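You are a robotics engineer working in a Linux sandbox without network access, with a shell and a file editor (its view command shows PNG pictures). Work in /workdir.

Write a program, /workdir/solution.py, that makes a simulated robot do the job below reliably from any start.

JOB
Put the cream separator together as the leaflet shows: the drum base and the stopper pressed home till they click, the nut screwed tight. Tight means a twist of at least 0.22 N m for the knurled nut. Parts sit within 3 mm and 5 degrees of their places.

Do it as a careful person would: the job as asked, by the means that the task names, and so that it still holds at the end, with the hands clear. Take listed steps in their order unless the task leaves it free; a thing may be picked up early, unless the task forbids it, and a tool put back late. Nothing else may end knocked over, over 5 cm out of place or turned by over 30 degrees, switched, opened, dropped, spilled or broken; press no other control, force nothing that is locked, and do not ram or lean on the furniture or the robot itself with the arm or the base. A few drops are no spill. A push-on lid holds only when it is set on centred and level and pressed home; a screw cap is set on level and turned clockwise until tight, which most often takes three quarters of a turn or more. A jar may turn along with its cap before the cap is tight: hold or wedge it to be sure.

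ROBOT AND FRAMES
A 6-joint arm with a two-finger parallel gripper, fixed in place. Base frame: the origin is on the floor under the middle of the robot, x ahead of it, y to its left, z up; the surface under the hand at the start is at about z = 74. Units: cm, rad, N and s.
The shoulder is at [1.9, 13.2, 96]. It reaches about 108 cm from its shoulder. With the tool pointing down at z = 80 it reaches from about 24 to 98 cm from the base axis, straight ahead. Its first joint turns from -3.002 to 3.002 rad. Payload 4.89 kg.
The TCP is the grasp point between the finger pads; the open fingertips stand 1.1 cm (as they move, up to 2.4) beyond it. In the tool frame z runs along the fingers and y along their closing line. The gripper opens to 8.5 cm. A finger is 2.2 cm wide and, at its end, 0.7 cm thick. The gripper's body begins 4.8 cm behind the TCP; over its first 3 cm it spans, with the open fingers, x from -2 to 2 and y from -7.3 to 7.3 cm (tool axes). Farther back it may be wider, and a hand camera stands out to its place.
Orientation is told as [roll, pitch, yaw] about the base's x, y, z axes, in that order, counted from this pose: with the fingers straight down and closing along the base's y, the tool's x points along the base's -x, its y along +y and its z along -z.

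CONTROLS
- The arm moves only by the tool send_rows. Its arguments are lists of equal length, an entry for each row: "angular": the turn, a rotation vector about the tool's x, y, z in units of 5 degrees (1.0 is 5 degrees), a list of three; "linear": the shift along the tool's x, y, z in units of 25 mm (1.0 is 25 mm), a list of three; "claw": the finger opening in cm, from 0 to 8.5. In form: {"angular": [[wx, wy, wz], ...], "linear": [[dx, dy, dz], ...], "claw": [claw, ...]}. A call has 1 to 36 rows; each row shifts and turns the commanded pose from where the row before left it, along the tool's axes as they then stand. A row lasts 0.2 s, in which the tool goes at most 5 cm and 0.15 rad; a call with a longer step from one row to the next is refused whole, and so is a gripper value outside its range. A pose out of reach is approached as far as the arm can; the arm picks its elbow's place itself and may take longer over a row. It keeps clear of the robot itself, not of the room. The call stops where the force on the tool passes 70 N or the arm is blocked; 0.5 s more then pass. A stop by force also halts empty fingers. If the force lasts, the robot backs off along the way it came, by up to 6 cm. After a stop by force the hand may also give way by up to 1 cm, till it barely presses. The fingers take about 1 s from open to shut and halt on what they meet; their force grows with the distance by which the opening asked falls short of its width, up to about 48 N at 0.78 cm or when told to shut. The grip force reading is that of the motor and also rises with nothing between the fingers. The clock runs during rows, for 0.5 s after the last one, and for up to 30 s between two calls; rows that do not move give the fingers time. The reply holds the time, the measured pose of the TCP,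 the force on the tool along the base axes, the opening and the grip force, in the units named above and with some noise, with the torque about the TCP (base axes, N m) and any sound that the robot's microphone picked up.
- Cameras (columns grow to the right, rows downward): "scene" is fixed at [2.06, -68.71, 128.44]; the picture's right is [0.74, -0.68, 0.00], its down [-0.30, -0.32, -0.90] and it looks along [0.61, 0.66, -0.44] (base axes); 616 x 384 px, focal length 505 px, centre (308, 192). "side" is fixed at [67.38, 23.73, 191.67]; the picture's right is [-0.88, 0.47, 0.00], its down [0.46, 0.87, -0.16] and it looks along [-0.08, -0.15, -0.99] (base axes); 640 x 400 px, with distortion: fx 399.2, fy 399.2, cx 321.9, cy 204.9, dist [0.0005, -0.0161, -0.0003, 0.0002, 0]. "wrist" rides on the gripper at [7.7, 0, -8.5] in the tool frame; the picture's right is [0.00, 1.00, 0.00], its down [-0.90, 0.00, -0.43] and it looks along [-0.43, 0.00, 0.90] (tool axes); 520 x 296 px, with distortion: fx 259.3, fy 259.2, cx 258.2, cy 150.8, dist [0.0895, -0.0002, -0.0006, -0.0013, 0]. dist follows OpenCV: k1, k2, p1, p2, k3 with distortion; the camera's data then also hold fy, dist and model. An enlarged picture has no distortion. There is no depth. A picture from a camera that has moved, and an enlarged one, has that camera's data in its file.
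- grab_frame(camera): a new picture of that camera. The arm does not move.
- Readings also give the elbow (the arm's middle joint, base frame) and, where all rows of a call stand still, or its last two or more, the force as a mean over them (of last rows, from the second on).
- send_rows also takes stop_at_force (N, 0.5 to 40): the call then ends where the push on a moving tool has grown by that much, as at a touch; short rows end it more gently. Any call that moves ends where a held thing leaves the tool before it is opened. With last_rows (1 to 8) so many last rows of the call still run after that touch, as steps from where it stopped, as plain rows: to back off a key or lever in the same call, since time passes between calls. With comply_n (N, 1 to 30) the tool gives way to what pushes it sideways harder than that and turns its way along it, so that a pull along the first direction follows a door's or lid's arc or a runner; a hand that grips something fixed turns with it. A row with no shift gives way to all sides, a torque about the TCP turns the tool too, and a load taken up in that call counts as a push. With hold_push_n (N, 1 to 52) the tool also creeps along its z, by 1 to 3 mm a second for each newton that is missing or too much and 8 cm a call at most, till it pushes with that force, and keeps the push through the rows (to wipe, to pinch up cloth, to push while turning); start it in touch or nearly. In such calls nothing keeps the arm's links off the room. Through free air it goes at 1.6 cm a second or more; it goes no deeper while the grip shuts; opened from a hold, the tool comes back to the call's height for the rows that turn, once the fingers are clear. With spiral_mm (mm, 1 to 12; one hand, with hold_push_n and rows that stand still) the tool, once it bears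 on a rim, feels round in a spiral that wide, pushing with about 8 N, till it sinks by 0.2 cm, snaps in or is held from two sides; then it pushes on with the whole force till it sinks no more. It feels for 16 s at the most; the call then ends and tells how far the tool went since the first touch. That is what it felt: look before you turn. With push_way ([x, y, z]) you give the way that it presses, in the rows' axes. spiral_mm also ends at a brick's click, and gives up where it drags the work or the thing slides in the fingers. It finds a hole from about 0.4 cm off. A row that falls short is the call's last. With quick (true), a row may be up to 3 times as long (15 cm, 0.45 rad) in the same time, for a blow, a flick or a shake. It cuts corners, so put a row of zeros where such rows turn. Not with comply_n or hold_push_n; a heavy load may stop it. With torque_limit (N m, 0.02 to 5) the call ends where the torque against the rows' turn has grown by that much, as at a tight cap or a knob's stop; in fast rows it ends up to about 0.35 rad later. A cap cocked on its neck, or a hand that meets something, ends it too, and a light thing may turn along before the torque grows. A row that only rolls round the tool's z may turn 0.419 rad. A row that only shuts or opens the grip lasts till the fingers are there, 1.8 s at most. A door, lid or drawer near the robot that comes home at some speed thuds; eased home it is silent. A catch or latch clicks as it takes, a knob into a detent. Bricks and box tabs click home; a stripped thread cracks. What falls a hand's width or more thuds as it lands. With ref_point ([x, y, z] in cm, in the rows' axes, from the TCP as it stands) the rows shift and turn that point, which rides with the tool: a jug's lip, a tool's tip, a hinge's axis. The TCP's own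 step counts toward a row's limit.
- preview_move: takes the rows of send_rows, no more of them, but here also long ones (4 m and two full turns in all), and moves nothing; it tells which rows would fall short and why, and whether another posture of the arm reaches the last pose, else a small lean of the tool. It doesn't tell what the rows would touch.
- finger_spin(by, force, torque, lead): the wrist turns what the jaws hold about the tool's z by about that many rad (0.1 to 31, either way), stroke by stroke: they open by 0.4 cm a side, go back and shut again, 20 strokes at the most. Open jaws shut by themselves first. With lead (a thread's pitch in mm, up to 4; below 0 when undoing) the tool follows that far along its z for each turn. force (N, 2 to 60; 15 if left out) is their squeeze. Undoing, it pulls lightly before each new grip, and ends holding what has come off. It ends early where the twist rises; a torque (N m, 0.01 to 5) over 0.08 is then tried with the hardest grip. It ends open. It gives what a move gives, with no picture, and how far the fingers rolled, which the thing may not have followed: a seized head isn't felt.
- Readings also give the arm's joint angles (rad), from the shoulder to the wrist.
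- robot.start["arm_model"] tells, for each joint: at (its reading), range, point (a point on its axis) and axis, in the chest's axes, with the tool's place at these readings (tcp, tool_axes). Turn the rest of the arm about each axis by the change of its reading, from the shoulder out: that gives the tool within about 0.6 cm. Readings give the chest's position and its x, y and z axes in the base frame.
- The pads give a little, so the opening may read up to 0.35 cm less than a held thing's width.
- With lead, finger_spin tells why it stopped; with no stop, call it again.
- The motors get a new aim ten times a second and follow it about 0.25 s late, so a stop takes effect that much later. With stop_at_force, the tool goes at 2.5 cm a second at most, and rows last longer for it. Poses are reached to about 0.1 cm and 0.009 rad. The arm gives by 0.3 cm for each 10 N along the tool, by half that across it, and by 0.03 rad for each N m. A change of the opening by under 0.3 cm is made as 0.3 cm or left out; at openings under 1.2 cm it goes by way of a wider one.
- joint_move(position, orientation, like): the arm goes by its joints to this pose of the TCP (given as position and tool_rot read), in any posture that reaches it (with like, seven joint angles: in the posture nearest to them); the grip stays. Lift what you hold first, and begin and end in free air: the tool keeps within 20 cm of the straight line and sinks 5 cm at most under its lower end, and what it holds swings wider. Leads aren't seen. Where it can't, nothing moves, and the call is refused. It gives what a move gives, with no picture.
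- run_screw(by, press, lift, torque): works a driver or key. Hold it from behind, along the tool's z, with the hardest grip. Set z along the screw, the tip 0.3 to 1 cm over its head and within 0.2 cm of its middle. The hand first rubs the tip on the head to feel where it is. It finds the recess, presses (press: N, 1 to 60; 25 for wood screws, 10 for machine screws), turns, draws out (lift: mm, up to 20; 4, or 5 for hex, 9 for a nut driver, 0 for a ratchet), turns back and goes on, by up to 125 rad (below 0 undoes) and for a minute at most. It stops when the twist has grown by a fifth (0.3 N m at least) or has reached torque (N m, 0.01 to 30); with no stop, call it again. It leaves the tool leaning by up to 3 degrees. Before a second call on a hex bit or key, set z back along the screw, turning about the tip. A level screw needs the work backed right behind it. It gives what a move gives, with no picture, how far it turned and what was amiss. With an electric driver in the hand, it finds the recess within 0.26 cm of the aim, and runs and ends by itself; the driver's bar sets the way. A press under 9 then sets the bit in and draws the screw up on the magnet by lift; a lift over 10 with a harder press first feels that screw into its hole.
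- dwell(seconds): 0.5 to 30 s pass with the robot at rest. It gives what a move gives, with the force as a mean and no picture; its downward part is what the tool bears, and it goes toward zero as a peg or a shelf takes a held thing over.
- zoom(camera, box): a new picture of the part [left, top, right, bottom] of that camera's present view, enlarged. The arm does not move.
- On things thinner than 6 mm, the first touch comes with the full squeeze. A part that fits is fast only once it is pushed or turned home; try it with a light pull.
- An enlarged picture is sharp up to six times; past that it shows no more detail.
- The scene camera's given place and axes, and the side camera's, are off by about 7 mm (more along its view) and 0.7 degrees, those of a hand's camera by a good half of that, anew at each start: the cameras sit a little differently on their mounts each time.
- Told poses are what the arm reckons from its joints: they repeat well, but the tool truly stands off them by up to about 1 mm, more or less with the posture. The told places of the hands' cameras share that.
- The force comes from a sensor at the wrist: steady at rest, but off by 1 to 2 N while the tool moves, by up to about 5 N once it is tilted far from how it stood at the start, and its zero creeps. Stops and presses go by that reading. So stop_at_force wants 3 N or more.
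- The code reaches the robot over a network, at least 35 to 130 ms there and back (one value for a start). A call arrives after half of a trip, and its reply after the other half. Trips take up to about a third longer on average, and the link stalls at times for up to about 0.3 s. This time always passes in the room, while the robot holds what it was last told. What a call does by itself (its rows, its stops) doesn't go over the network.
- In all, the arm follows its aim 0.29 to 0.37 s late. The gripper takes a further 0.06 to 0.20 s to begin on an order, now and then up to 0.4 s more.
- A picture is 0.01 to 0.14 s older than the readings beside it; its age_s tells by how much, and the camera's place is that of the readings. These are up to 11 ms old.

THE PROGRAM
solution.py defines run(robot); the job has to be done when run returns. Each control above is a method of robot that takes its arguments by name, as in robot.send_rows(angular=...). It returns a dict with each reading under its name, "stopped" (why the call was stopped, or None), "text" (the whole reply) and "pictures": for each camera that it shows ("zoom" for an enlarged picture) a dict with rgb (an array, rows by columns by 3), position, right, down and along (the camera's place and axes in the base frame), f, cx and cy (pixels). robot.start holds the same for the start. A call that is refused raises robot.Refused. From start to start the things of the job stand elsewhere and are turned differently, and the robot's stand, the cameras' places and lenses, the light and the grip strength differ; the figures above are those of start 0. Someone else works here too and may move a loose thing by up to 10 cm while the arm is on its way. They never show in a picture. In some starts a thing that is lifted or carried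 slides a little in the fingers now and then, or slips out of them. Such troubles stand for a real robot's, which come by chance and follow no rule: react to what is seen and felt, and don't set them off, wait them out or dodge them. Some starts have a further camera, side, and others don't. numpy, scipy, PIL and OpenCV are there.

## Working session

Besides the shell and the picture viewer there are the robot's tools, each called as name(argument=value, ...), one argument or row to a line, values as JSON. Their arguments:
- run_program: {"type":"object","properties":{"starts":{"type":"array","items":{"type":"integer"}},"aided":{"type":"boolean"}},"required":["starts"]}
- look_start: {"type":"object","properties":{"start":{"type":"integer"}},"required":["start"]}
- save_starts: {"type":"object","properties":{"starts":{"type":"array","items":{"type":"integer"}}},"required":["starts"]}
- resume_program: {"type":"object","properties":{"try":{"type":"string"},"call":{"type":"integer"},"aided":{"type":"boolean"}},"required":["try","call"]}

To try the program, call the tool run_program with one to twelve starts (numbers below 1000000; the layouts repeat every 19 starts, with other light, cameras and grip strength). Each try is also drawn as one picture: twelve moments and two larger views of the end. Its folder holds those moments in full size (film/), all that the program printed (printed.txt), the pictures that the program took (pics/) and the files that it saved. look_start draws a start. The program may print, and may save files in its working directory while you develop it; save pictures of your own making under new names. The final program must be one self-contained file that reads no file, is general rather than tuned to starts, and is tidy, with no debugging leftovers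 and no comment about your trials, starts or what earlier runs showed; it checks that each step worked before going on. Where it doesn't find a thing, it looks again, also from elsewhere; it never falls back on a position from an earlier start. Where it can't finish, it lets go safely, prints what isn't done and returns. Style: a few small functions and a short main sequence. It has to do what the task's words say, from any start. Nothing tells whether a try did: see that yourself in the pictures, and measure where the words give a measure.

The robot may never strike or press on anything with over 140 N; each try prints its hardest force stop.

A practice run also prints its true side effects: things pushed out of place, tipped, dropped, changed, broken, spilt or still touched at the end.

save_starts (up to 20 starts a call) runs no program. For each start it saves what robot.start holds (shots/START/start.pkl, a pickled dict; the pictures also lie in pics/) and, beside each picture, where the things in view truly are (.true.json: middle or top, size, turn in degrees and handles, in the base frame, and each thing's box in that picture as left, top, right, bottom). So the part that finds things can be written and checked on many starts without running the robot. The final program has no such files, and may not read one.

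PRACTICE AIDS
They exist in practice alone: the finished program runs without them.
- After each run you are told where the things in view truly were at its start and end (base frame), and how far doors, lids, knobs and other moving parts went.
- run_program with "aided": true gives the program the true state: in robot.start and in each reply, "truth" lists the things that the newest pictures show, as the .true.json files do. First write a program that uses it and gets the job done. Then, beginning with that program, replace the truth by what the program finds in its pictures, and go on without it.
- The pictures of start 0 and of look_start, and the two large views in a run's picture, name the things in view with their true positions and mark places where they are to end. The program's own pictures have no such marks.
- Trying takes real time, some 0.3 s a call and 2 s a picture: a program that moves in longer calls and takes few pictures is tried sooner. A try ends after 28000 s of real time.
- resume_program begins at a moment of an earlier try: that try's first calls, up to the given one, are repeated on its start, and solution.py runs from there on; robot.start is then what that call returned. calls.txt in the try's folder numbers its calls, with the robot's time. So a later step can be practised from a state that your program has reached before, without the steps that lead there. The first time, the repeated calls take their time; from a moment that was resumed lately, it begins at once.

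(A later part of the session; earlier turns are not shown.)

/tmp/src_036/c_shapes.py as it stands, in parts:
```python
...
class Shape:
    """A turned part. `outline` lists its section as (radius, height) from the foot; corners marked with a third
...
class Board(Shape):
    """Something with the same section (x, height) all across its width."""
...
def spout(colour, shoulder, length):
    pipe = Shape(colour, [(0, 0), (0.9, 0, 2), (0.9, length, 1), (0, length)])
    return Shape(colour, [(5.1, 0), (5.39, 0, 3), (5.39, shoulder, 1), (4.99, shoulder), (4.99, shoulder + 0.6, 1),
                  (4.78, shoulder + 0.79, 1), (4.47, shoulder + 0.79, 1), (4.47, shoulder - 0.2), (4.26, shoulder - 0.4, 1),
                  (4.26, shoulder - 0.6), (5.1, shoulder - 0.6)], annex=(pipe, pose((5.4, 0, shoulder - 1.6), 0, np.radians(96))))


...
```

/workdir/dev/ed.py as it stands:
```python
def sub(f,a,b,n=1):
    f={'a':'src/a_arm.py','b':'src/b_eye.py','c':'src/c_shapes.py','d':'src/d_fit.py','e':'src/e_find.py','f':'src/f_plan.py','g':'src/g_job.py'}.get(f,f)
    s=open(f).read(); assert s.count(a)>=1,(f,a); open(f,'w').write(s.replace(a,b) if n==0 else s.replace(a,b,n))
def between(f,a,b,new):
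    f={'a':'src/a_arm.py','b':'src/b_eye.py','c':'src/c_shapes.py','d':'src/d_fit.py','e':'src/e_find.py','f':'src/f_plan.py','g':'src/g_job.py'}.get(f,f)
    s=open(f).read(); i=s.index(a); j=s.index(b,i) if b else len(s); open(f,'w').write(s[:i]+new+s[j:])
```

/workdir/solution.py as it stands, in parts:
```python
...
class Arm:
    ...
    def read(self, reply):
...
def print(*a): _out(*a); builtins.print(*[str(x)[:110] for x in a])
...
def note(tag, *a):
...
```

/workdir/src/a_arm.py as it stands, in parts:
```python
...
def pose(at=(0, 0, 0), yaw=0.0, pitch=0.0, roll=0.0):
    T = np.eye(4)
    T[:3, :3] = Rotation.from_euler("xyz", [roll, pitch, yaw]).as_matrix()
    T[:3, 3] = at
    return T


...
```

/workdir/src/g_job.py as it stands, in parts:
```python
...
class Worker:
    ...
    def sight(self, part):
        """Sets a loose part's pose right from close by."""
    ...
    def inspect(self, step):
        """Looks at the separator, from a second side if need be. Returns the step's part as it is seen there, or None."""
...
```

```bash
cd /workdir; cat > dev/n.sh <<'EOF'
#!/bin/bash
# the unusual lines of the notes
for d in "$@"; do echo "--- $d"; grep -v 'calibrate\|^corr\|sight.* 0\.[789]\|hold.* 0\.[789]\|hold.* 1\.0\|lowered -*0\.[0-3]\|inspect.* [01]\.[0789].* d \[-*0.0[0-9]*, -*0.0[0-9]*, -*0.[01]\|^Going\|click .* \]$\|in hand\|nut on\|   ring' $d/notes.txt | cut -c1-150; done
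EOF
chmod +x dev/n.sh; dev/n.sh runs/038_*
```

```text
--- runs/038_start25
#1 sight drum base 0.14 d [-1.14, 1.0, -0.01] rot [-0.0, 0.0, 0.0]
#4 study drum base 0.23 d [4.03, -1.21, 4.48] rot [-101.9, 74.4, 74.5]
== could not topple drum base the drum base is not where it was
#9 study drum base 0.93 d [0.02, -0.02, 0.09] rot [0.1, -0.1, 0.0]
#12 study cone disc 0.77 d [-0.05, -0.02, 0.07] rot [0.3, 0.2, -0.0]
#17 study cone disc 0.72 d [-0.04, -0.01, 0.08] rot [0.2, 0.0, 0.0]
#21 study cream spout 0.97 d [-0.11, -0.01, 0.16] rot [-0.0, -0.1, -0.1]
== toppled cream spout at tip 122 t 349.5
#26 study nut 0.82 d [-0.13, -0.03, 0.1] rot [4.3, -0.5, -0.3]
== toppled nut at tip 90 t 413.3
== job begins [('stopper', 85), ('cream spout', 180), ('nut', 90)]
   click 25 -0.04 [t457 F[-4.7, 0.8, 24.5] w0.00  ['heard: snap']]
#36 inspect sealing ring 0.76 d [0.1, 0.03, 0.05] rot [0.4, 0.0, -0.0]
== picked cone disc lying at 0 z 0.08 grip 0.62 w 0.56 hand 41 goal tip 0 t 519.9
== picked cone disc lying at 0 z 0.08 grip 0.62 w 0.53 hand 42 goal tip 0 t 550.0
== picked nut lying at 90 z 1.77 grip 3.36 w 3.32 hand 35 no goal tip 0 t 830.7
   trouble [t831 F[3.1, -1.6, -0.8] w3.32  ]
#86 study nut 0.92 d [-0.03, -0.05, 0.12] rot [-0.3, -0.3, 0.0]
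#87 sight nut 1.00 d [-0.03, -0.0, 0.0] rot [0.0, 0.0, 0.0]
   spun 0.51 [t966 F[0.5, -0.5, 0.2] w5.08  ['fingers rolled: 17.279', 'strokes: 7']]
   spun 0.29 [t1034 F[0.3, -0.1, 0.0] w5.08  ['fingers rolled: 15.708', 'strokes: 6']]
   spun 0.28 [t1062 F[0.2, -0.2, 0.0] w5.12 the twist at the wrist rose to the torque asked fo ['fingers rolled: 2.199', 'strokes: 3']]
== picked cream spout lying at 180 z 4.31 grip 1.8 w 1.72 hand 59 no goal tip 51 t 1132.1
   trouble [t1132 F[2.3, -0.5, -2.0] w1.72  ]
#101 study cream spout 0.91 d [0.03, -0.04, 0.09] rot [0.2, -0.5, -0.0]
#112 sight float 0.40 d [-0.13, 0.14, -0.0] rot [0.0, -0.0, 0.0]
#115 study float 0.87 d [-0.05, 0.01, 0.1] rot [0.3, -0.3, -0.0]
   click 25 -0.07 [t1400 F[-2.6, 0.8, 24.1] w0.00  ['heard: snap']]
#129 inspect stopper 0.91 d [0.04, -0.17, 0.01] rot [-0.3, 0.1, -0.0]
#135 inspect milk bowl 0.94 d [0.08, -0.1, 0.05] rot [0.0, -0.0, 0.0]
The separator is put together.
--- runs/038_start42
#5 study drum base 0.76 d [0.0, 0.04, 0.08] rot [-1.9, -0.3, -0.8]
== toppled drum base at tip 100 t 204.9
#6 sight cone disc 1.00 d [-0.0, 0.01, 0.02] rot [0.0, -0.0, -0.0]
#10 study cone disc 0.88 d [0.02, 0.01, 0.07] rot [0.3, 0.1, 0.0]
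#15 study cone disc 0.88 d [-0.0, 0.01, 0.08] rot [-0.1, 0.2, 0.0]
#18 study float 0.89 d [-0.03, 0.02, 0.08] rot [-3.9, 4.6, 0.4]
== toppled float at tip 90 t 353.6
== job begins [('stopper', 85), ('drum base', 116), ('float', 90)]
== picked drum base lying at 116 z 4.13 grip 1.8 w 1.76 hand 51 no goal tip 0 t 366.8
   trouble [t367 F[1.6, 0.0, -1.3] w1.76  ]
#22 study milk bowl 0.96 d [0.02, -0.0, 0.05] rot [0.0, 0.1, 0.0]
#25 study drum base 0.92 d [0.02, -0.01, 0.09] rot [-0.0, 0.1, -0.0]
   click 35 -0.07 [t473 F[-6.5, 2.6, 34.5] w0.00  ['heard: snap']]
#35 inspect sealing ring 0.73 d [0.14, -0.06, 0.06] rot [0.1, -0.0, -0.0]
== picked cone disc lying at 0 z 0.06 grip 0.62 w 0.51 hand 42 goal tip 0 t 530.8
#46 sight cone disc 1.00 d [-0.0, 0.01, 0.0] rot [0.0, -0.0, -0.0]
== picked cone disc lying at 0 z 0.08 grip 0.62 w 0.51 hand 41 goal tip 0 t 596.9
#81 sight nut 1.00 d [0.01, -0.05, 0.01] rot [-0.0, -0.0, 0.0]
   spun 0.66 [t901 F[-0.1, -0.2, -0.1] w4.86  ['fingers rolled: 16.581', 'strokes: 6']]
   spun 0.30 [t970 F[-0.3, -0.2, -0.1] w4.86  ['fingers rolled: 15.708', 'strokes: 6']]
   spun 0.21 [t1007 F[0.0, 0.0, -0.5] w4.93 the twist at the wrist rose to the torque asked fo ['fingers rolled: 3.473', 'strokes: 4']]
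== picked float lying at 90 z 2.47 grip 4.8 w 4.77 hand 31 no goal tip 51 t 1138.7
   trouble [t1139 F[0.7, -0.3, -0.4] w4.77  ]
#105 study float 0.93 d [0.0, 0.07, 0.06] rot [-0.1, -0.3, 0.0]
#119 study stopper 0.58 d [-0.11, -0.19, 0.86] rot [-1.9, -10.7, -2.0]
#123 inspect stopper 0.74 d [-0.07, -0.21, -0.03] rot [-0.4, -0.1, -0.0]
#129 inspect milk bowl 0.96 d [-0.12, -0.15, -0.0] rot [-0.2, -0.0, -0.0]
The separator is put together.
```

```bash
cd /workdir; cp -r src /tmp/src_038; cat > final.sh <<'EOF'
#!/bin/bash
# the clean build: the sources without their note(...) lines
cd /workdir; cat src/*.py | grep -v '^ *note(' > solution.py; python3 -c "exec(open('solution.py').read())"
EOF
chmod +x final.sh; ./final.sh; wc solution.py; grep -n 'note(' solution.py; python3 -m pyflakes solution.py 2>&1 | head; awk 'length>135 {print FILENAME": "FNR": "length}' src/*.py | wc -l;  awk 'length>135 {print FILENAME":"FNR": "$0}' src/*.py; python3 - <<'EOF'
import ast,re
s=open('/workdir/solution.py').read(); t=ast.parse(s)
for n in ast.walk(t):
    if isinstance(n,ast.FunctionDef):
        if len(re.findall(r'\b'+n.name+r'\b',s))<2: print('unused',n.name)
        if n.end_lineno-n.lineno>24: print('long',n.name,n.end_lineno-n.lineno+1)
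EOF
```

```text
 1488  9625 77858 solution.py
python3.13: No module named pyflakes
17
src/c_shapes.py:121:                               (4.47, 8.66, 1), (4.47, 7.8), (0.8, 7.8), (0.8, 8.36, 1), (0.5, 8.36), (0.5, 10), (0.34, 10.16, 1), (0, 10.16)]),
src/c_shapes.py:122:     "drum base": Shape("pale", [(0, 0), (3.8, 0), (3.79, 1.58, 1), (3.59, 1.58, 1), (3.48, 1.35), (3.48, 0.57, 1), (2.6, 0.57), (2.59, 0.76, 1),
src/c_shapes.py:126:     "top disc": Shape("white", [(2.7, 0), (2.87, 0.05, 3), (1.4, 1.92, 3), (1.4, 2.79, 1), (0.95, 2.79, 1), (0.95, 1.75), (1.3, 1.75)]),
src/c_shapes.py:131:     "float chamber": Shape("red", [(0, 0), (5.39, 0, 3), (5.38, 3.79, 1), (5.15, 3.79), (5.05, 3.68, 1), (5.05, 1.32), (2.9, 1.32), (2.9, 1.88, 1),
src/c_shapes.py:134:     "milk bowl": Shape("pale", [(0, 0), (5, 0), (5.4, 1), (7.99, 3.9), (7.99, 6.99, 1), (7.62, 6.98, 1), (7.62, 4.02, 1), (5.18, 1.2, 1), (1.09, 1.2),
src/c_shapes.py:136:     "stopper": Shape("dark", [(0, 0), (0.37, 0, 1), (0.59, 0.22, 3), (0.59, 6.45), (1, 6.45, 1), (1.2, 6.65, 3), (1.2, 8.2, 1), (1, 8.4, 1),
src/d_fit.py:75:         scores *= [0.4 + 0.6 * view.tint(thing.shape.colour)[view.pixels(apply(T, skin), shifts)].sum(1) / max(len(skin), 1) for T in turns]
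src/e_find.py:52:         return max((search([view], pipe, np.zeros(6), 0.5, hiding, by_colour=True)[1] for view in views if showing(view, end, hiding)[0]), default=0)
src/e_find.py:81:         rated = [sighting(views, Thing(name, pose(tile) @ rest), known + found) for tile in tiles for rest in batch if len(found) < count]
src/f_plan.py:5: Grip = namedtuple("Grip", "offset height low width opening tilts by_pipe inside", defaults=[(0, 12, -12, 24, -24, 36, -36), False, False])
src/f_plan.py:111:             gap, lowest = room(arm, bench, [T, drawn_back(T, 2), drawn_back(T, HOVER), raised(T, 4), raised(T, TALLEST + 2)], balls, part)
src/g_job.py:12: SURVEYS = [((24, 34), (11, 20), 0), ((18, 26), (8, 12), 15), ((18, 26), (14, 25), -15)]  # spacing and margin of the spots, slant of the camera
src/g_job.py:62:         overview = [self.eye.zoom(np.r_[0, 0, self.eye.size]) for y in (22, -22) if self.go_to_see(np.array([50, y, bench.table]), 60, 0, (0, 8))]
src/g_job.py:314:         poses = [pose(seat[:3, 3], high - side * np.pi / 2) @ tool_pose((0, side * 4.3, 0.45), 0, np.radians(42)) @ pose((1.1, 0, -tip_reach(1.8)))
src/g_job.py:327:         poses = [drawn_back(tool_pose(seat[:3, 3] + seen.shape.height * UP, high + side * np.pi / 2), tip_reach(2)) for side in (-1, 1)]
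src/g_job.py:382:         holds = [drawn_back(tool_pose(end, yaw, np.cos(yaw) * tilt), tip_reach(2) - 1) for yaw in (0, np.pi) for tilt in np.radians(range(0, 76, 15))]
src/g_job.py:395:         arm.move(raised(arm.aim, max(bench.top() + 1.5 - (arm.T @ held.T)[2, 3], 0) * (apart(arm.T @ held.T, bench.stack[0].T) < 3)), step=1)
long fit 27
unused run
long pick 26
```

```bash
cd /workdir; cat > /tmp/e.py <<'EOF'
exec(open('dev/ed.py').read())
between('c','def spout(colour',None,'''def spout(colour, shoulder, length):
    pipe = Shape(colour, [(0, 0), (0.9, 0, 2), (0.9, length, 1), (0, length)])
    top = [(5.39, 0, 1), (4.99, 0), (4.99, 0.6, 1), (4.78, 0.79, 1), (4.47, 0.79, 1), (4.47, -0.2), (4.26, -0.4, 1),
           (4.26, -0.6), (5.1, -0.6)]
    outline = [(5.1, 0), (5.39, 0, 3)] + [(r, shoulder + z, *mark) for r, z, *mark in top]
    return Shape(colour, outline, annex=(pipe, pose((5.4, 0, shoulder - 1.6), 0, np.radians(96))))


SHAPES = {
    "leaflet": Board([(-7.5, 0), (-7.5, 0.5, 3), (7.5, 26.5, 1), (7.5, 0)], 42),
    "peg board": Board([(-16.3, 0), (-16.3, 0.9, 3), (16.3, 0.9, 1), (16.3, 0)], 16),
    "peg": Shape(None, [(0, 0), (0.9, 0), (0.9, 4.3), (0, 4.3)]),
    "rack": Board([
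        (-11, 0), (-11, 0.8, 3), (-2.3, 0.8), (-2.3, 1.68, 1), (-1.7, 1.68, 1), (-1.7, 0.8, 2), (1.7, 0.8),
        (1.7, 1.68, 1), (2.3, 1.68, 1), (2.3, 0.8, 2), (4, 0.8, 1), (4, 0)], 8,
        annex=(Shape(None, [(0, 0), (1.4, 0), (1.4, 3, 1), (0.6, 3, 1), (0, 3)]), pose((-8.5, 0, 0)))),
    "lugs": Board([(-1.15, 0), (-1.15, 0.35, 3), (1.15, 0.35, 1), (1.15, 0)], 17.5),
    "housing": Shape("pale", [
        (0, 0), (6.8, 0), (6.75, 1.5), (5.65, 7.4), (5.4, 7.8), (4.99, 7.8), (4.99, 8.47, 1), (4.78, 8.66, 1),
        (4.47, 8.66, 1), (4.47, 7.8), (0.8, 7.8), (0.8, 8.36, 1), (0.5, 8.36), (0.5, 10), (0.34, 10.16, 1), (0, 10.16)]),
    "drum base": Shape("pale", [
        (0, 0), (3.8, 0), (3.79, 1.58, 1), (3.59, 1.58, 1), (3.48, 1.35), (3.48, 0.57, 1), (2.6, 0.57), (2.59, 0.76, 1),
        (1.25, 2.44, 1), (0.9, 2.44, 2), (0.9, 7.67), (0.69, 7.88, 1), (0, 7.88)]),
    "sealing ring": Shape("dark", [(2.94, 0, 1), (3.39, 0, 1), (3.39, 0.35, 1), (2.94, 0.35, 1)]),
    "cone disc": Shape("pale", [(2.7, 0), (2.87, 0.08, 3), (1.4, 2, 1), (0.95, 2, 1), (0.95, 1.75), (1.3, 1.75)]),
    "top disc": Shape("white", [
        (2.7, 0), (2.87, 0.05, 3), (1.4, 1.92, 3), (1.4, 2.79, 1), (0.95, 2.79, 1), (0.95, 1.75), (1.3, 1.75)]),
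    "hood": Shape("pale", [
        (3.1, 0), (3.4, 0, 2), (3.39, 2.79, 3), (1.8, 4.9, 3), (1.8, 6, 1), (0.95, 6, 1), (0.95, 4.8), (3.1, 2.5)]),
    "nut": Shape("yellow", [(0.91, 0), (1.68, 0, 3), (1.68, 1.24, 1), (0.91, 1.24, 1)]),
    "skim milk spout": spout("blue", 4.97, 5.9),
    "cream spout": spout("pale", 3.39, 4.42),
    "float chamber": Shape("red", [
        (0, 0), (5.39, 0, 3), (5.38, 3.79, 1), (5.15, 3.79), (5.05, 3.68, 1), (5.05, 1.32), (2.9, 1.32), (2.9, 1.88, 1),
        (2.7, 1.88), (2.5, 1.33, 1), (0.48, 1.31, 1), (0, 1.31)]),
    "float": Shape("yellow", [(0, 0), (2.4, 0.12, 3), (2.39, 1.42, 1), (2.24, 1.57, 1), (0, 1.57)]),
    "milk bowl": Shape("pale", [
        (0, 0), (5, 0), (5.4, 1), (7.99, 3.9), (7.99, 6.99, 1), (7.62, 6.98, 1), (7.62, 4.02, 1), (5.18, 1.2, 1),
        (1.09, 1.2), (1.09, 2.81, 1), (0.75, 2.82, 1), (0.62, 2.6), (0.62, 0.5), (0, 0.5)]),
    "stopper": Shape("dark", [
        (0, 0), (0.37, 0, 1), (0.59, 0.22, 3), (0.59, 6.45), (1, 6.45, 1), (1.2, 6.65, 3), (1.2, 8.2, 1), (1, 8.4, 1),
        (0, 8.4)]),
}
''')
EOF
python3 /tmp/e.py; awk 'length>120 {print FILENAME":"FNR": "$0}' src/*.py | sed 's/^src\/\(.\)_[a-z]*.py/\1/' | wc
```

```text
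     61    1248    8361
```

```bash
cd /workdir; awk 'length>124 {print FILENAME":"FNR": "$0}' src/*.py | sed 's/^src\/\(.\)_[a-z]*.py/\1/; s/:  */: /'
```

```text
a:130: chain=[self.shoulder + self.UPPER * (np.cos(rise) * ahead + np.sin(rise) * UP), self.shoulder + span, knuckle, wrist],
b:73: return tuple(np.int32(self.f * q / z + (c + 0.5)).clip(0, n - 1) for q, c, n in zip((y, x), self.centre[::-1], self.rgb.shape))
b:118: hidden |= (part < 1) & (back > -0.15) & (out > -0.08) & (out < np.interp(back, [1.2, 1.8, 4, 6], [0.9, 1.7, 2.4, 7]))
c:26: self.field = self.CELL * (cv2.distanceTransform(1 - solid, cv2.DIST_L2, 5) - cv2.distanceTransform(solid, cv2.DIST_L2, 5))
c:46: steps = (np.maximum(nearest[near] - self.bound, 0.12)[:, None] + np.arange(0, 2 * self.bound, 0.1)).clip(0, length[near, None])
d:75: scores *= [0.4 + 0.6 * view.tint(thing.shape.colour)[view.pixels(apply(T, skin), shifts)].sum(1) / max(len(skin), 1) for T in turns]
d:92: pull = np.stack([((view.project(points + 0.01 * axis) - uv) * normals).sum(1) / 0.01 for axis in np.eye(3)], 1)
d:110: """Searches so far round the guess and fits. A spout's bearing is judged by its pipe alone, and the spout doesn't count as found
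e:15: "skim milk spout": (180, 90), "cream spout": (180, 90), "float chamber": (180, 90), "float": (90,), "milk bowl": (180,)}
e:19: """The poses in which a part is laid out, on its peg or rails or on the table, and those in which a fall may leave it."""
e:31: clear = (view for view in sorted(views, key=off_centre) if off_centre(view) < 1.25 and showing(view, skin, cover).mean() > 0.65)
e:38: low, high = (np.int_(view.project(thing.middle) + side * (thing.shape.bound + TILE / 2) * scale).clip(0) for side in (-1, 1))
e:52: return max((search([view], pipe, np.zeros(6), 0.5, hiding, by_colour=True)[1] for view in views if showing(view, end, hiding)[0]), default=0)
e:73: return ((score + share) / 2 * min(on_wood / 0.55, 1) * min(in_colour / (0.2 if thing.shape.colour == "pale" else 0.45), 1),
e:81: rated = [sighting(views, Thing(name, pose(tile) @ rest), known + found) for tile in tiles for rest in batch if len(found) < count]
e:89: """Tries every way in which a part may rest against close-ups. Returns the one that explains most edges, and its share."""
f:5: Grip = namedtuple("Grip", "offset height low width opening tilts by_pipe inside", defaults=[(0, 12, -12, 24, -24, 36, -36), False, False])
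f:6: Grip.__doc__ = """How a part, or its pipe, is held: the jaws' distance from its axis, the heights of the contact and of the fingertips
f:60: awkward = 2 * GRIPS[part.name].index(grip) + 0.05 * abs(abs(tilt) - grip.tilts[0]) + 2 * (tilt * grip.tilts[0] < 0)
f:88: """For each tool pose, the clearance of the balls and of the arm from the things and from the walls that may stand behind and
f:111: gap, lowest = room(arm, bench, [T, drawn_back(T, 2), drawn_back(T, HOVER), raised(T, 4), raised(T, TALLEST + 2)], balls, part)
f:115: plans.append(Plan(cost + sum(2 * (np.abs(twist(inverse(T) @ old)).max() < 0.7) for old in shunned), grip, grasp, None))
f:120: """How a part in this grasp can be left on the table: right way up, else tipped so little that it falls that way, else toppled.
f:134: """The cheapest grasp that has room both where the part lies and at one of its goals. Failing that, one without a goal, by which
f:144: cost = plan.cost + crowding(gap.min(), -0.3, 1) + 0.15 * abs(arm.angles(T)[0] - arm.angles(part.T @ plan.grasp)[0])
f:176: """Waypoints that take the hand up, across over everything on the table, and down to the goal. A hand that can't get across
g:6: Step.__doc__ = """A part, the height of its foot over the housing's, the height over its seat at which it is let go and, for a spout,
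g:10: Step("hood", 9.29), Step("nut", 15.35), Step("skim milk spout", 7.87, turn=110), Step("cream spout", 12.88, turn=-110),
g:12: SURVEYS = [((24, 34), (11, 20), 0), ((18, 26), (8, 12), 15), ((18, 26), (14, 25), -15)]  # spacing and margin of the spots, slant of the camera
g:62: overview = [self.eye.zoom(np.r_[0, 0, self.eye.size]) for y in (22, -22) if self.go_to_see(np.array([50, y, bench.table]), 60, 0, (0, 8))]
g:103: """A loose part of this name. Looks where a part went missing and, if none is known, all over and from other places."""
g:109: self.recount([self.eye.wide() for slant in (15, -15) if self.look_down(np.r_[self.last_seen, bench.table], slant)])
g:247: """Puts a part that clicks onto its socket, trying round about without dragging the socket along, and presses it home."""
g:314: poses = [pose(seat[:3, 3], high - side * np.pi / 2) @ tool_pose((0, side * 4.3, 0.45), 0, np.radians(42)) @ pose((1.1, 0, -tip_reach(1.8)))
g:316: T = max(poses, key=lambda T: room(arm, self.bench, [raised(T, 3), drawn_back(T, HOVER)], hand_balls(1.8), seen)[0].min())
g:325: """Presses a disc that hangs askew down onto the others, with a fingertip on its high side and one on its low side."""
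g:327: poses = [drawn_back(tool_pose(seat[:3, 3] + seen.shape.height * UP, high + side * np.pi / 2), tip_reach(2)) for side in (-1, 1)]
g:382: holds = [drawn_back(tool_pose(end, yaw, np.cos(yaw) * tilt), tip_reach(2) - 1) for yaw in (0, np.pi) for tilt in np.radians(range(0, 76, 15))]
g:389: T = drawn_back(tool_pose(apply(self.seat(STEPS[-1]), (0, 0, 6.7)) - off, self.arm.angles(self.arm.aim)[0]), tip_reach(2.4))
g:395: arm.move(raised(arm.aim, max(bench.top() + 1.5 - (arm.T @ held.T)[2, 3], 0) * (apart(arm.T @ held.T, bench.stack[0].T) < 3)), step=1)
g:433: return on_top and self.seated(step, on_top) and not self.off_bearing(step, on_top) and (self.fast or step.name != "nut")
```

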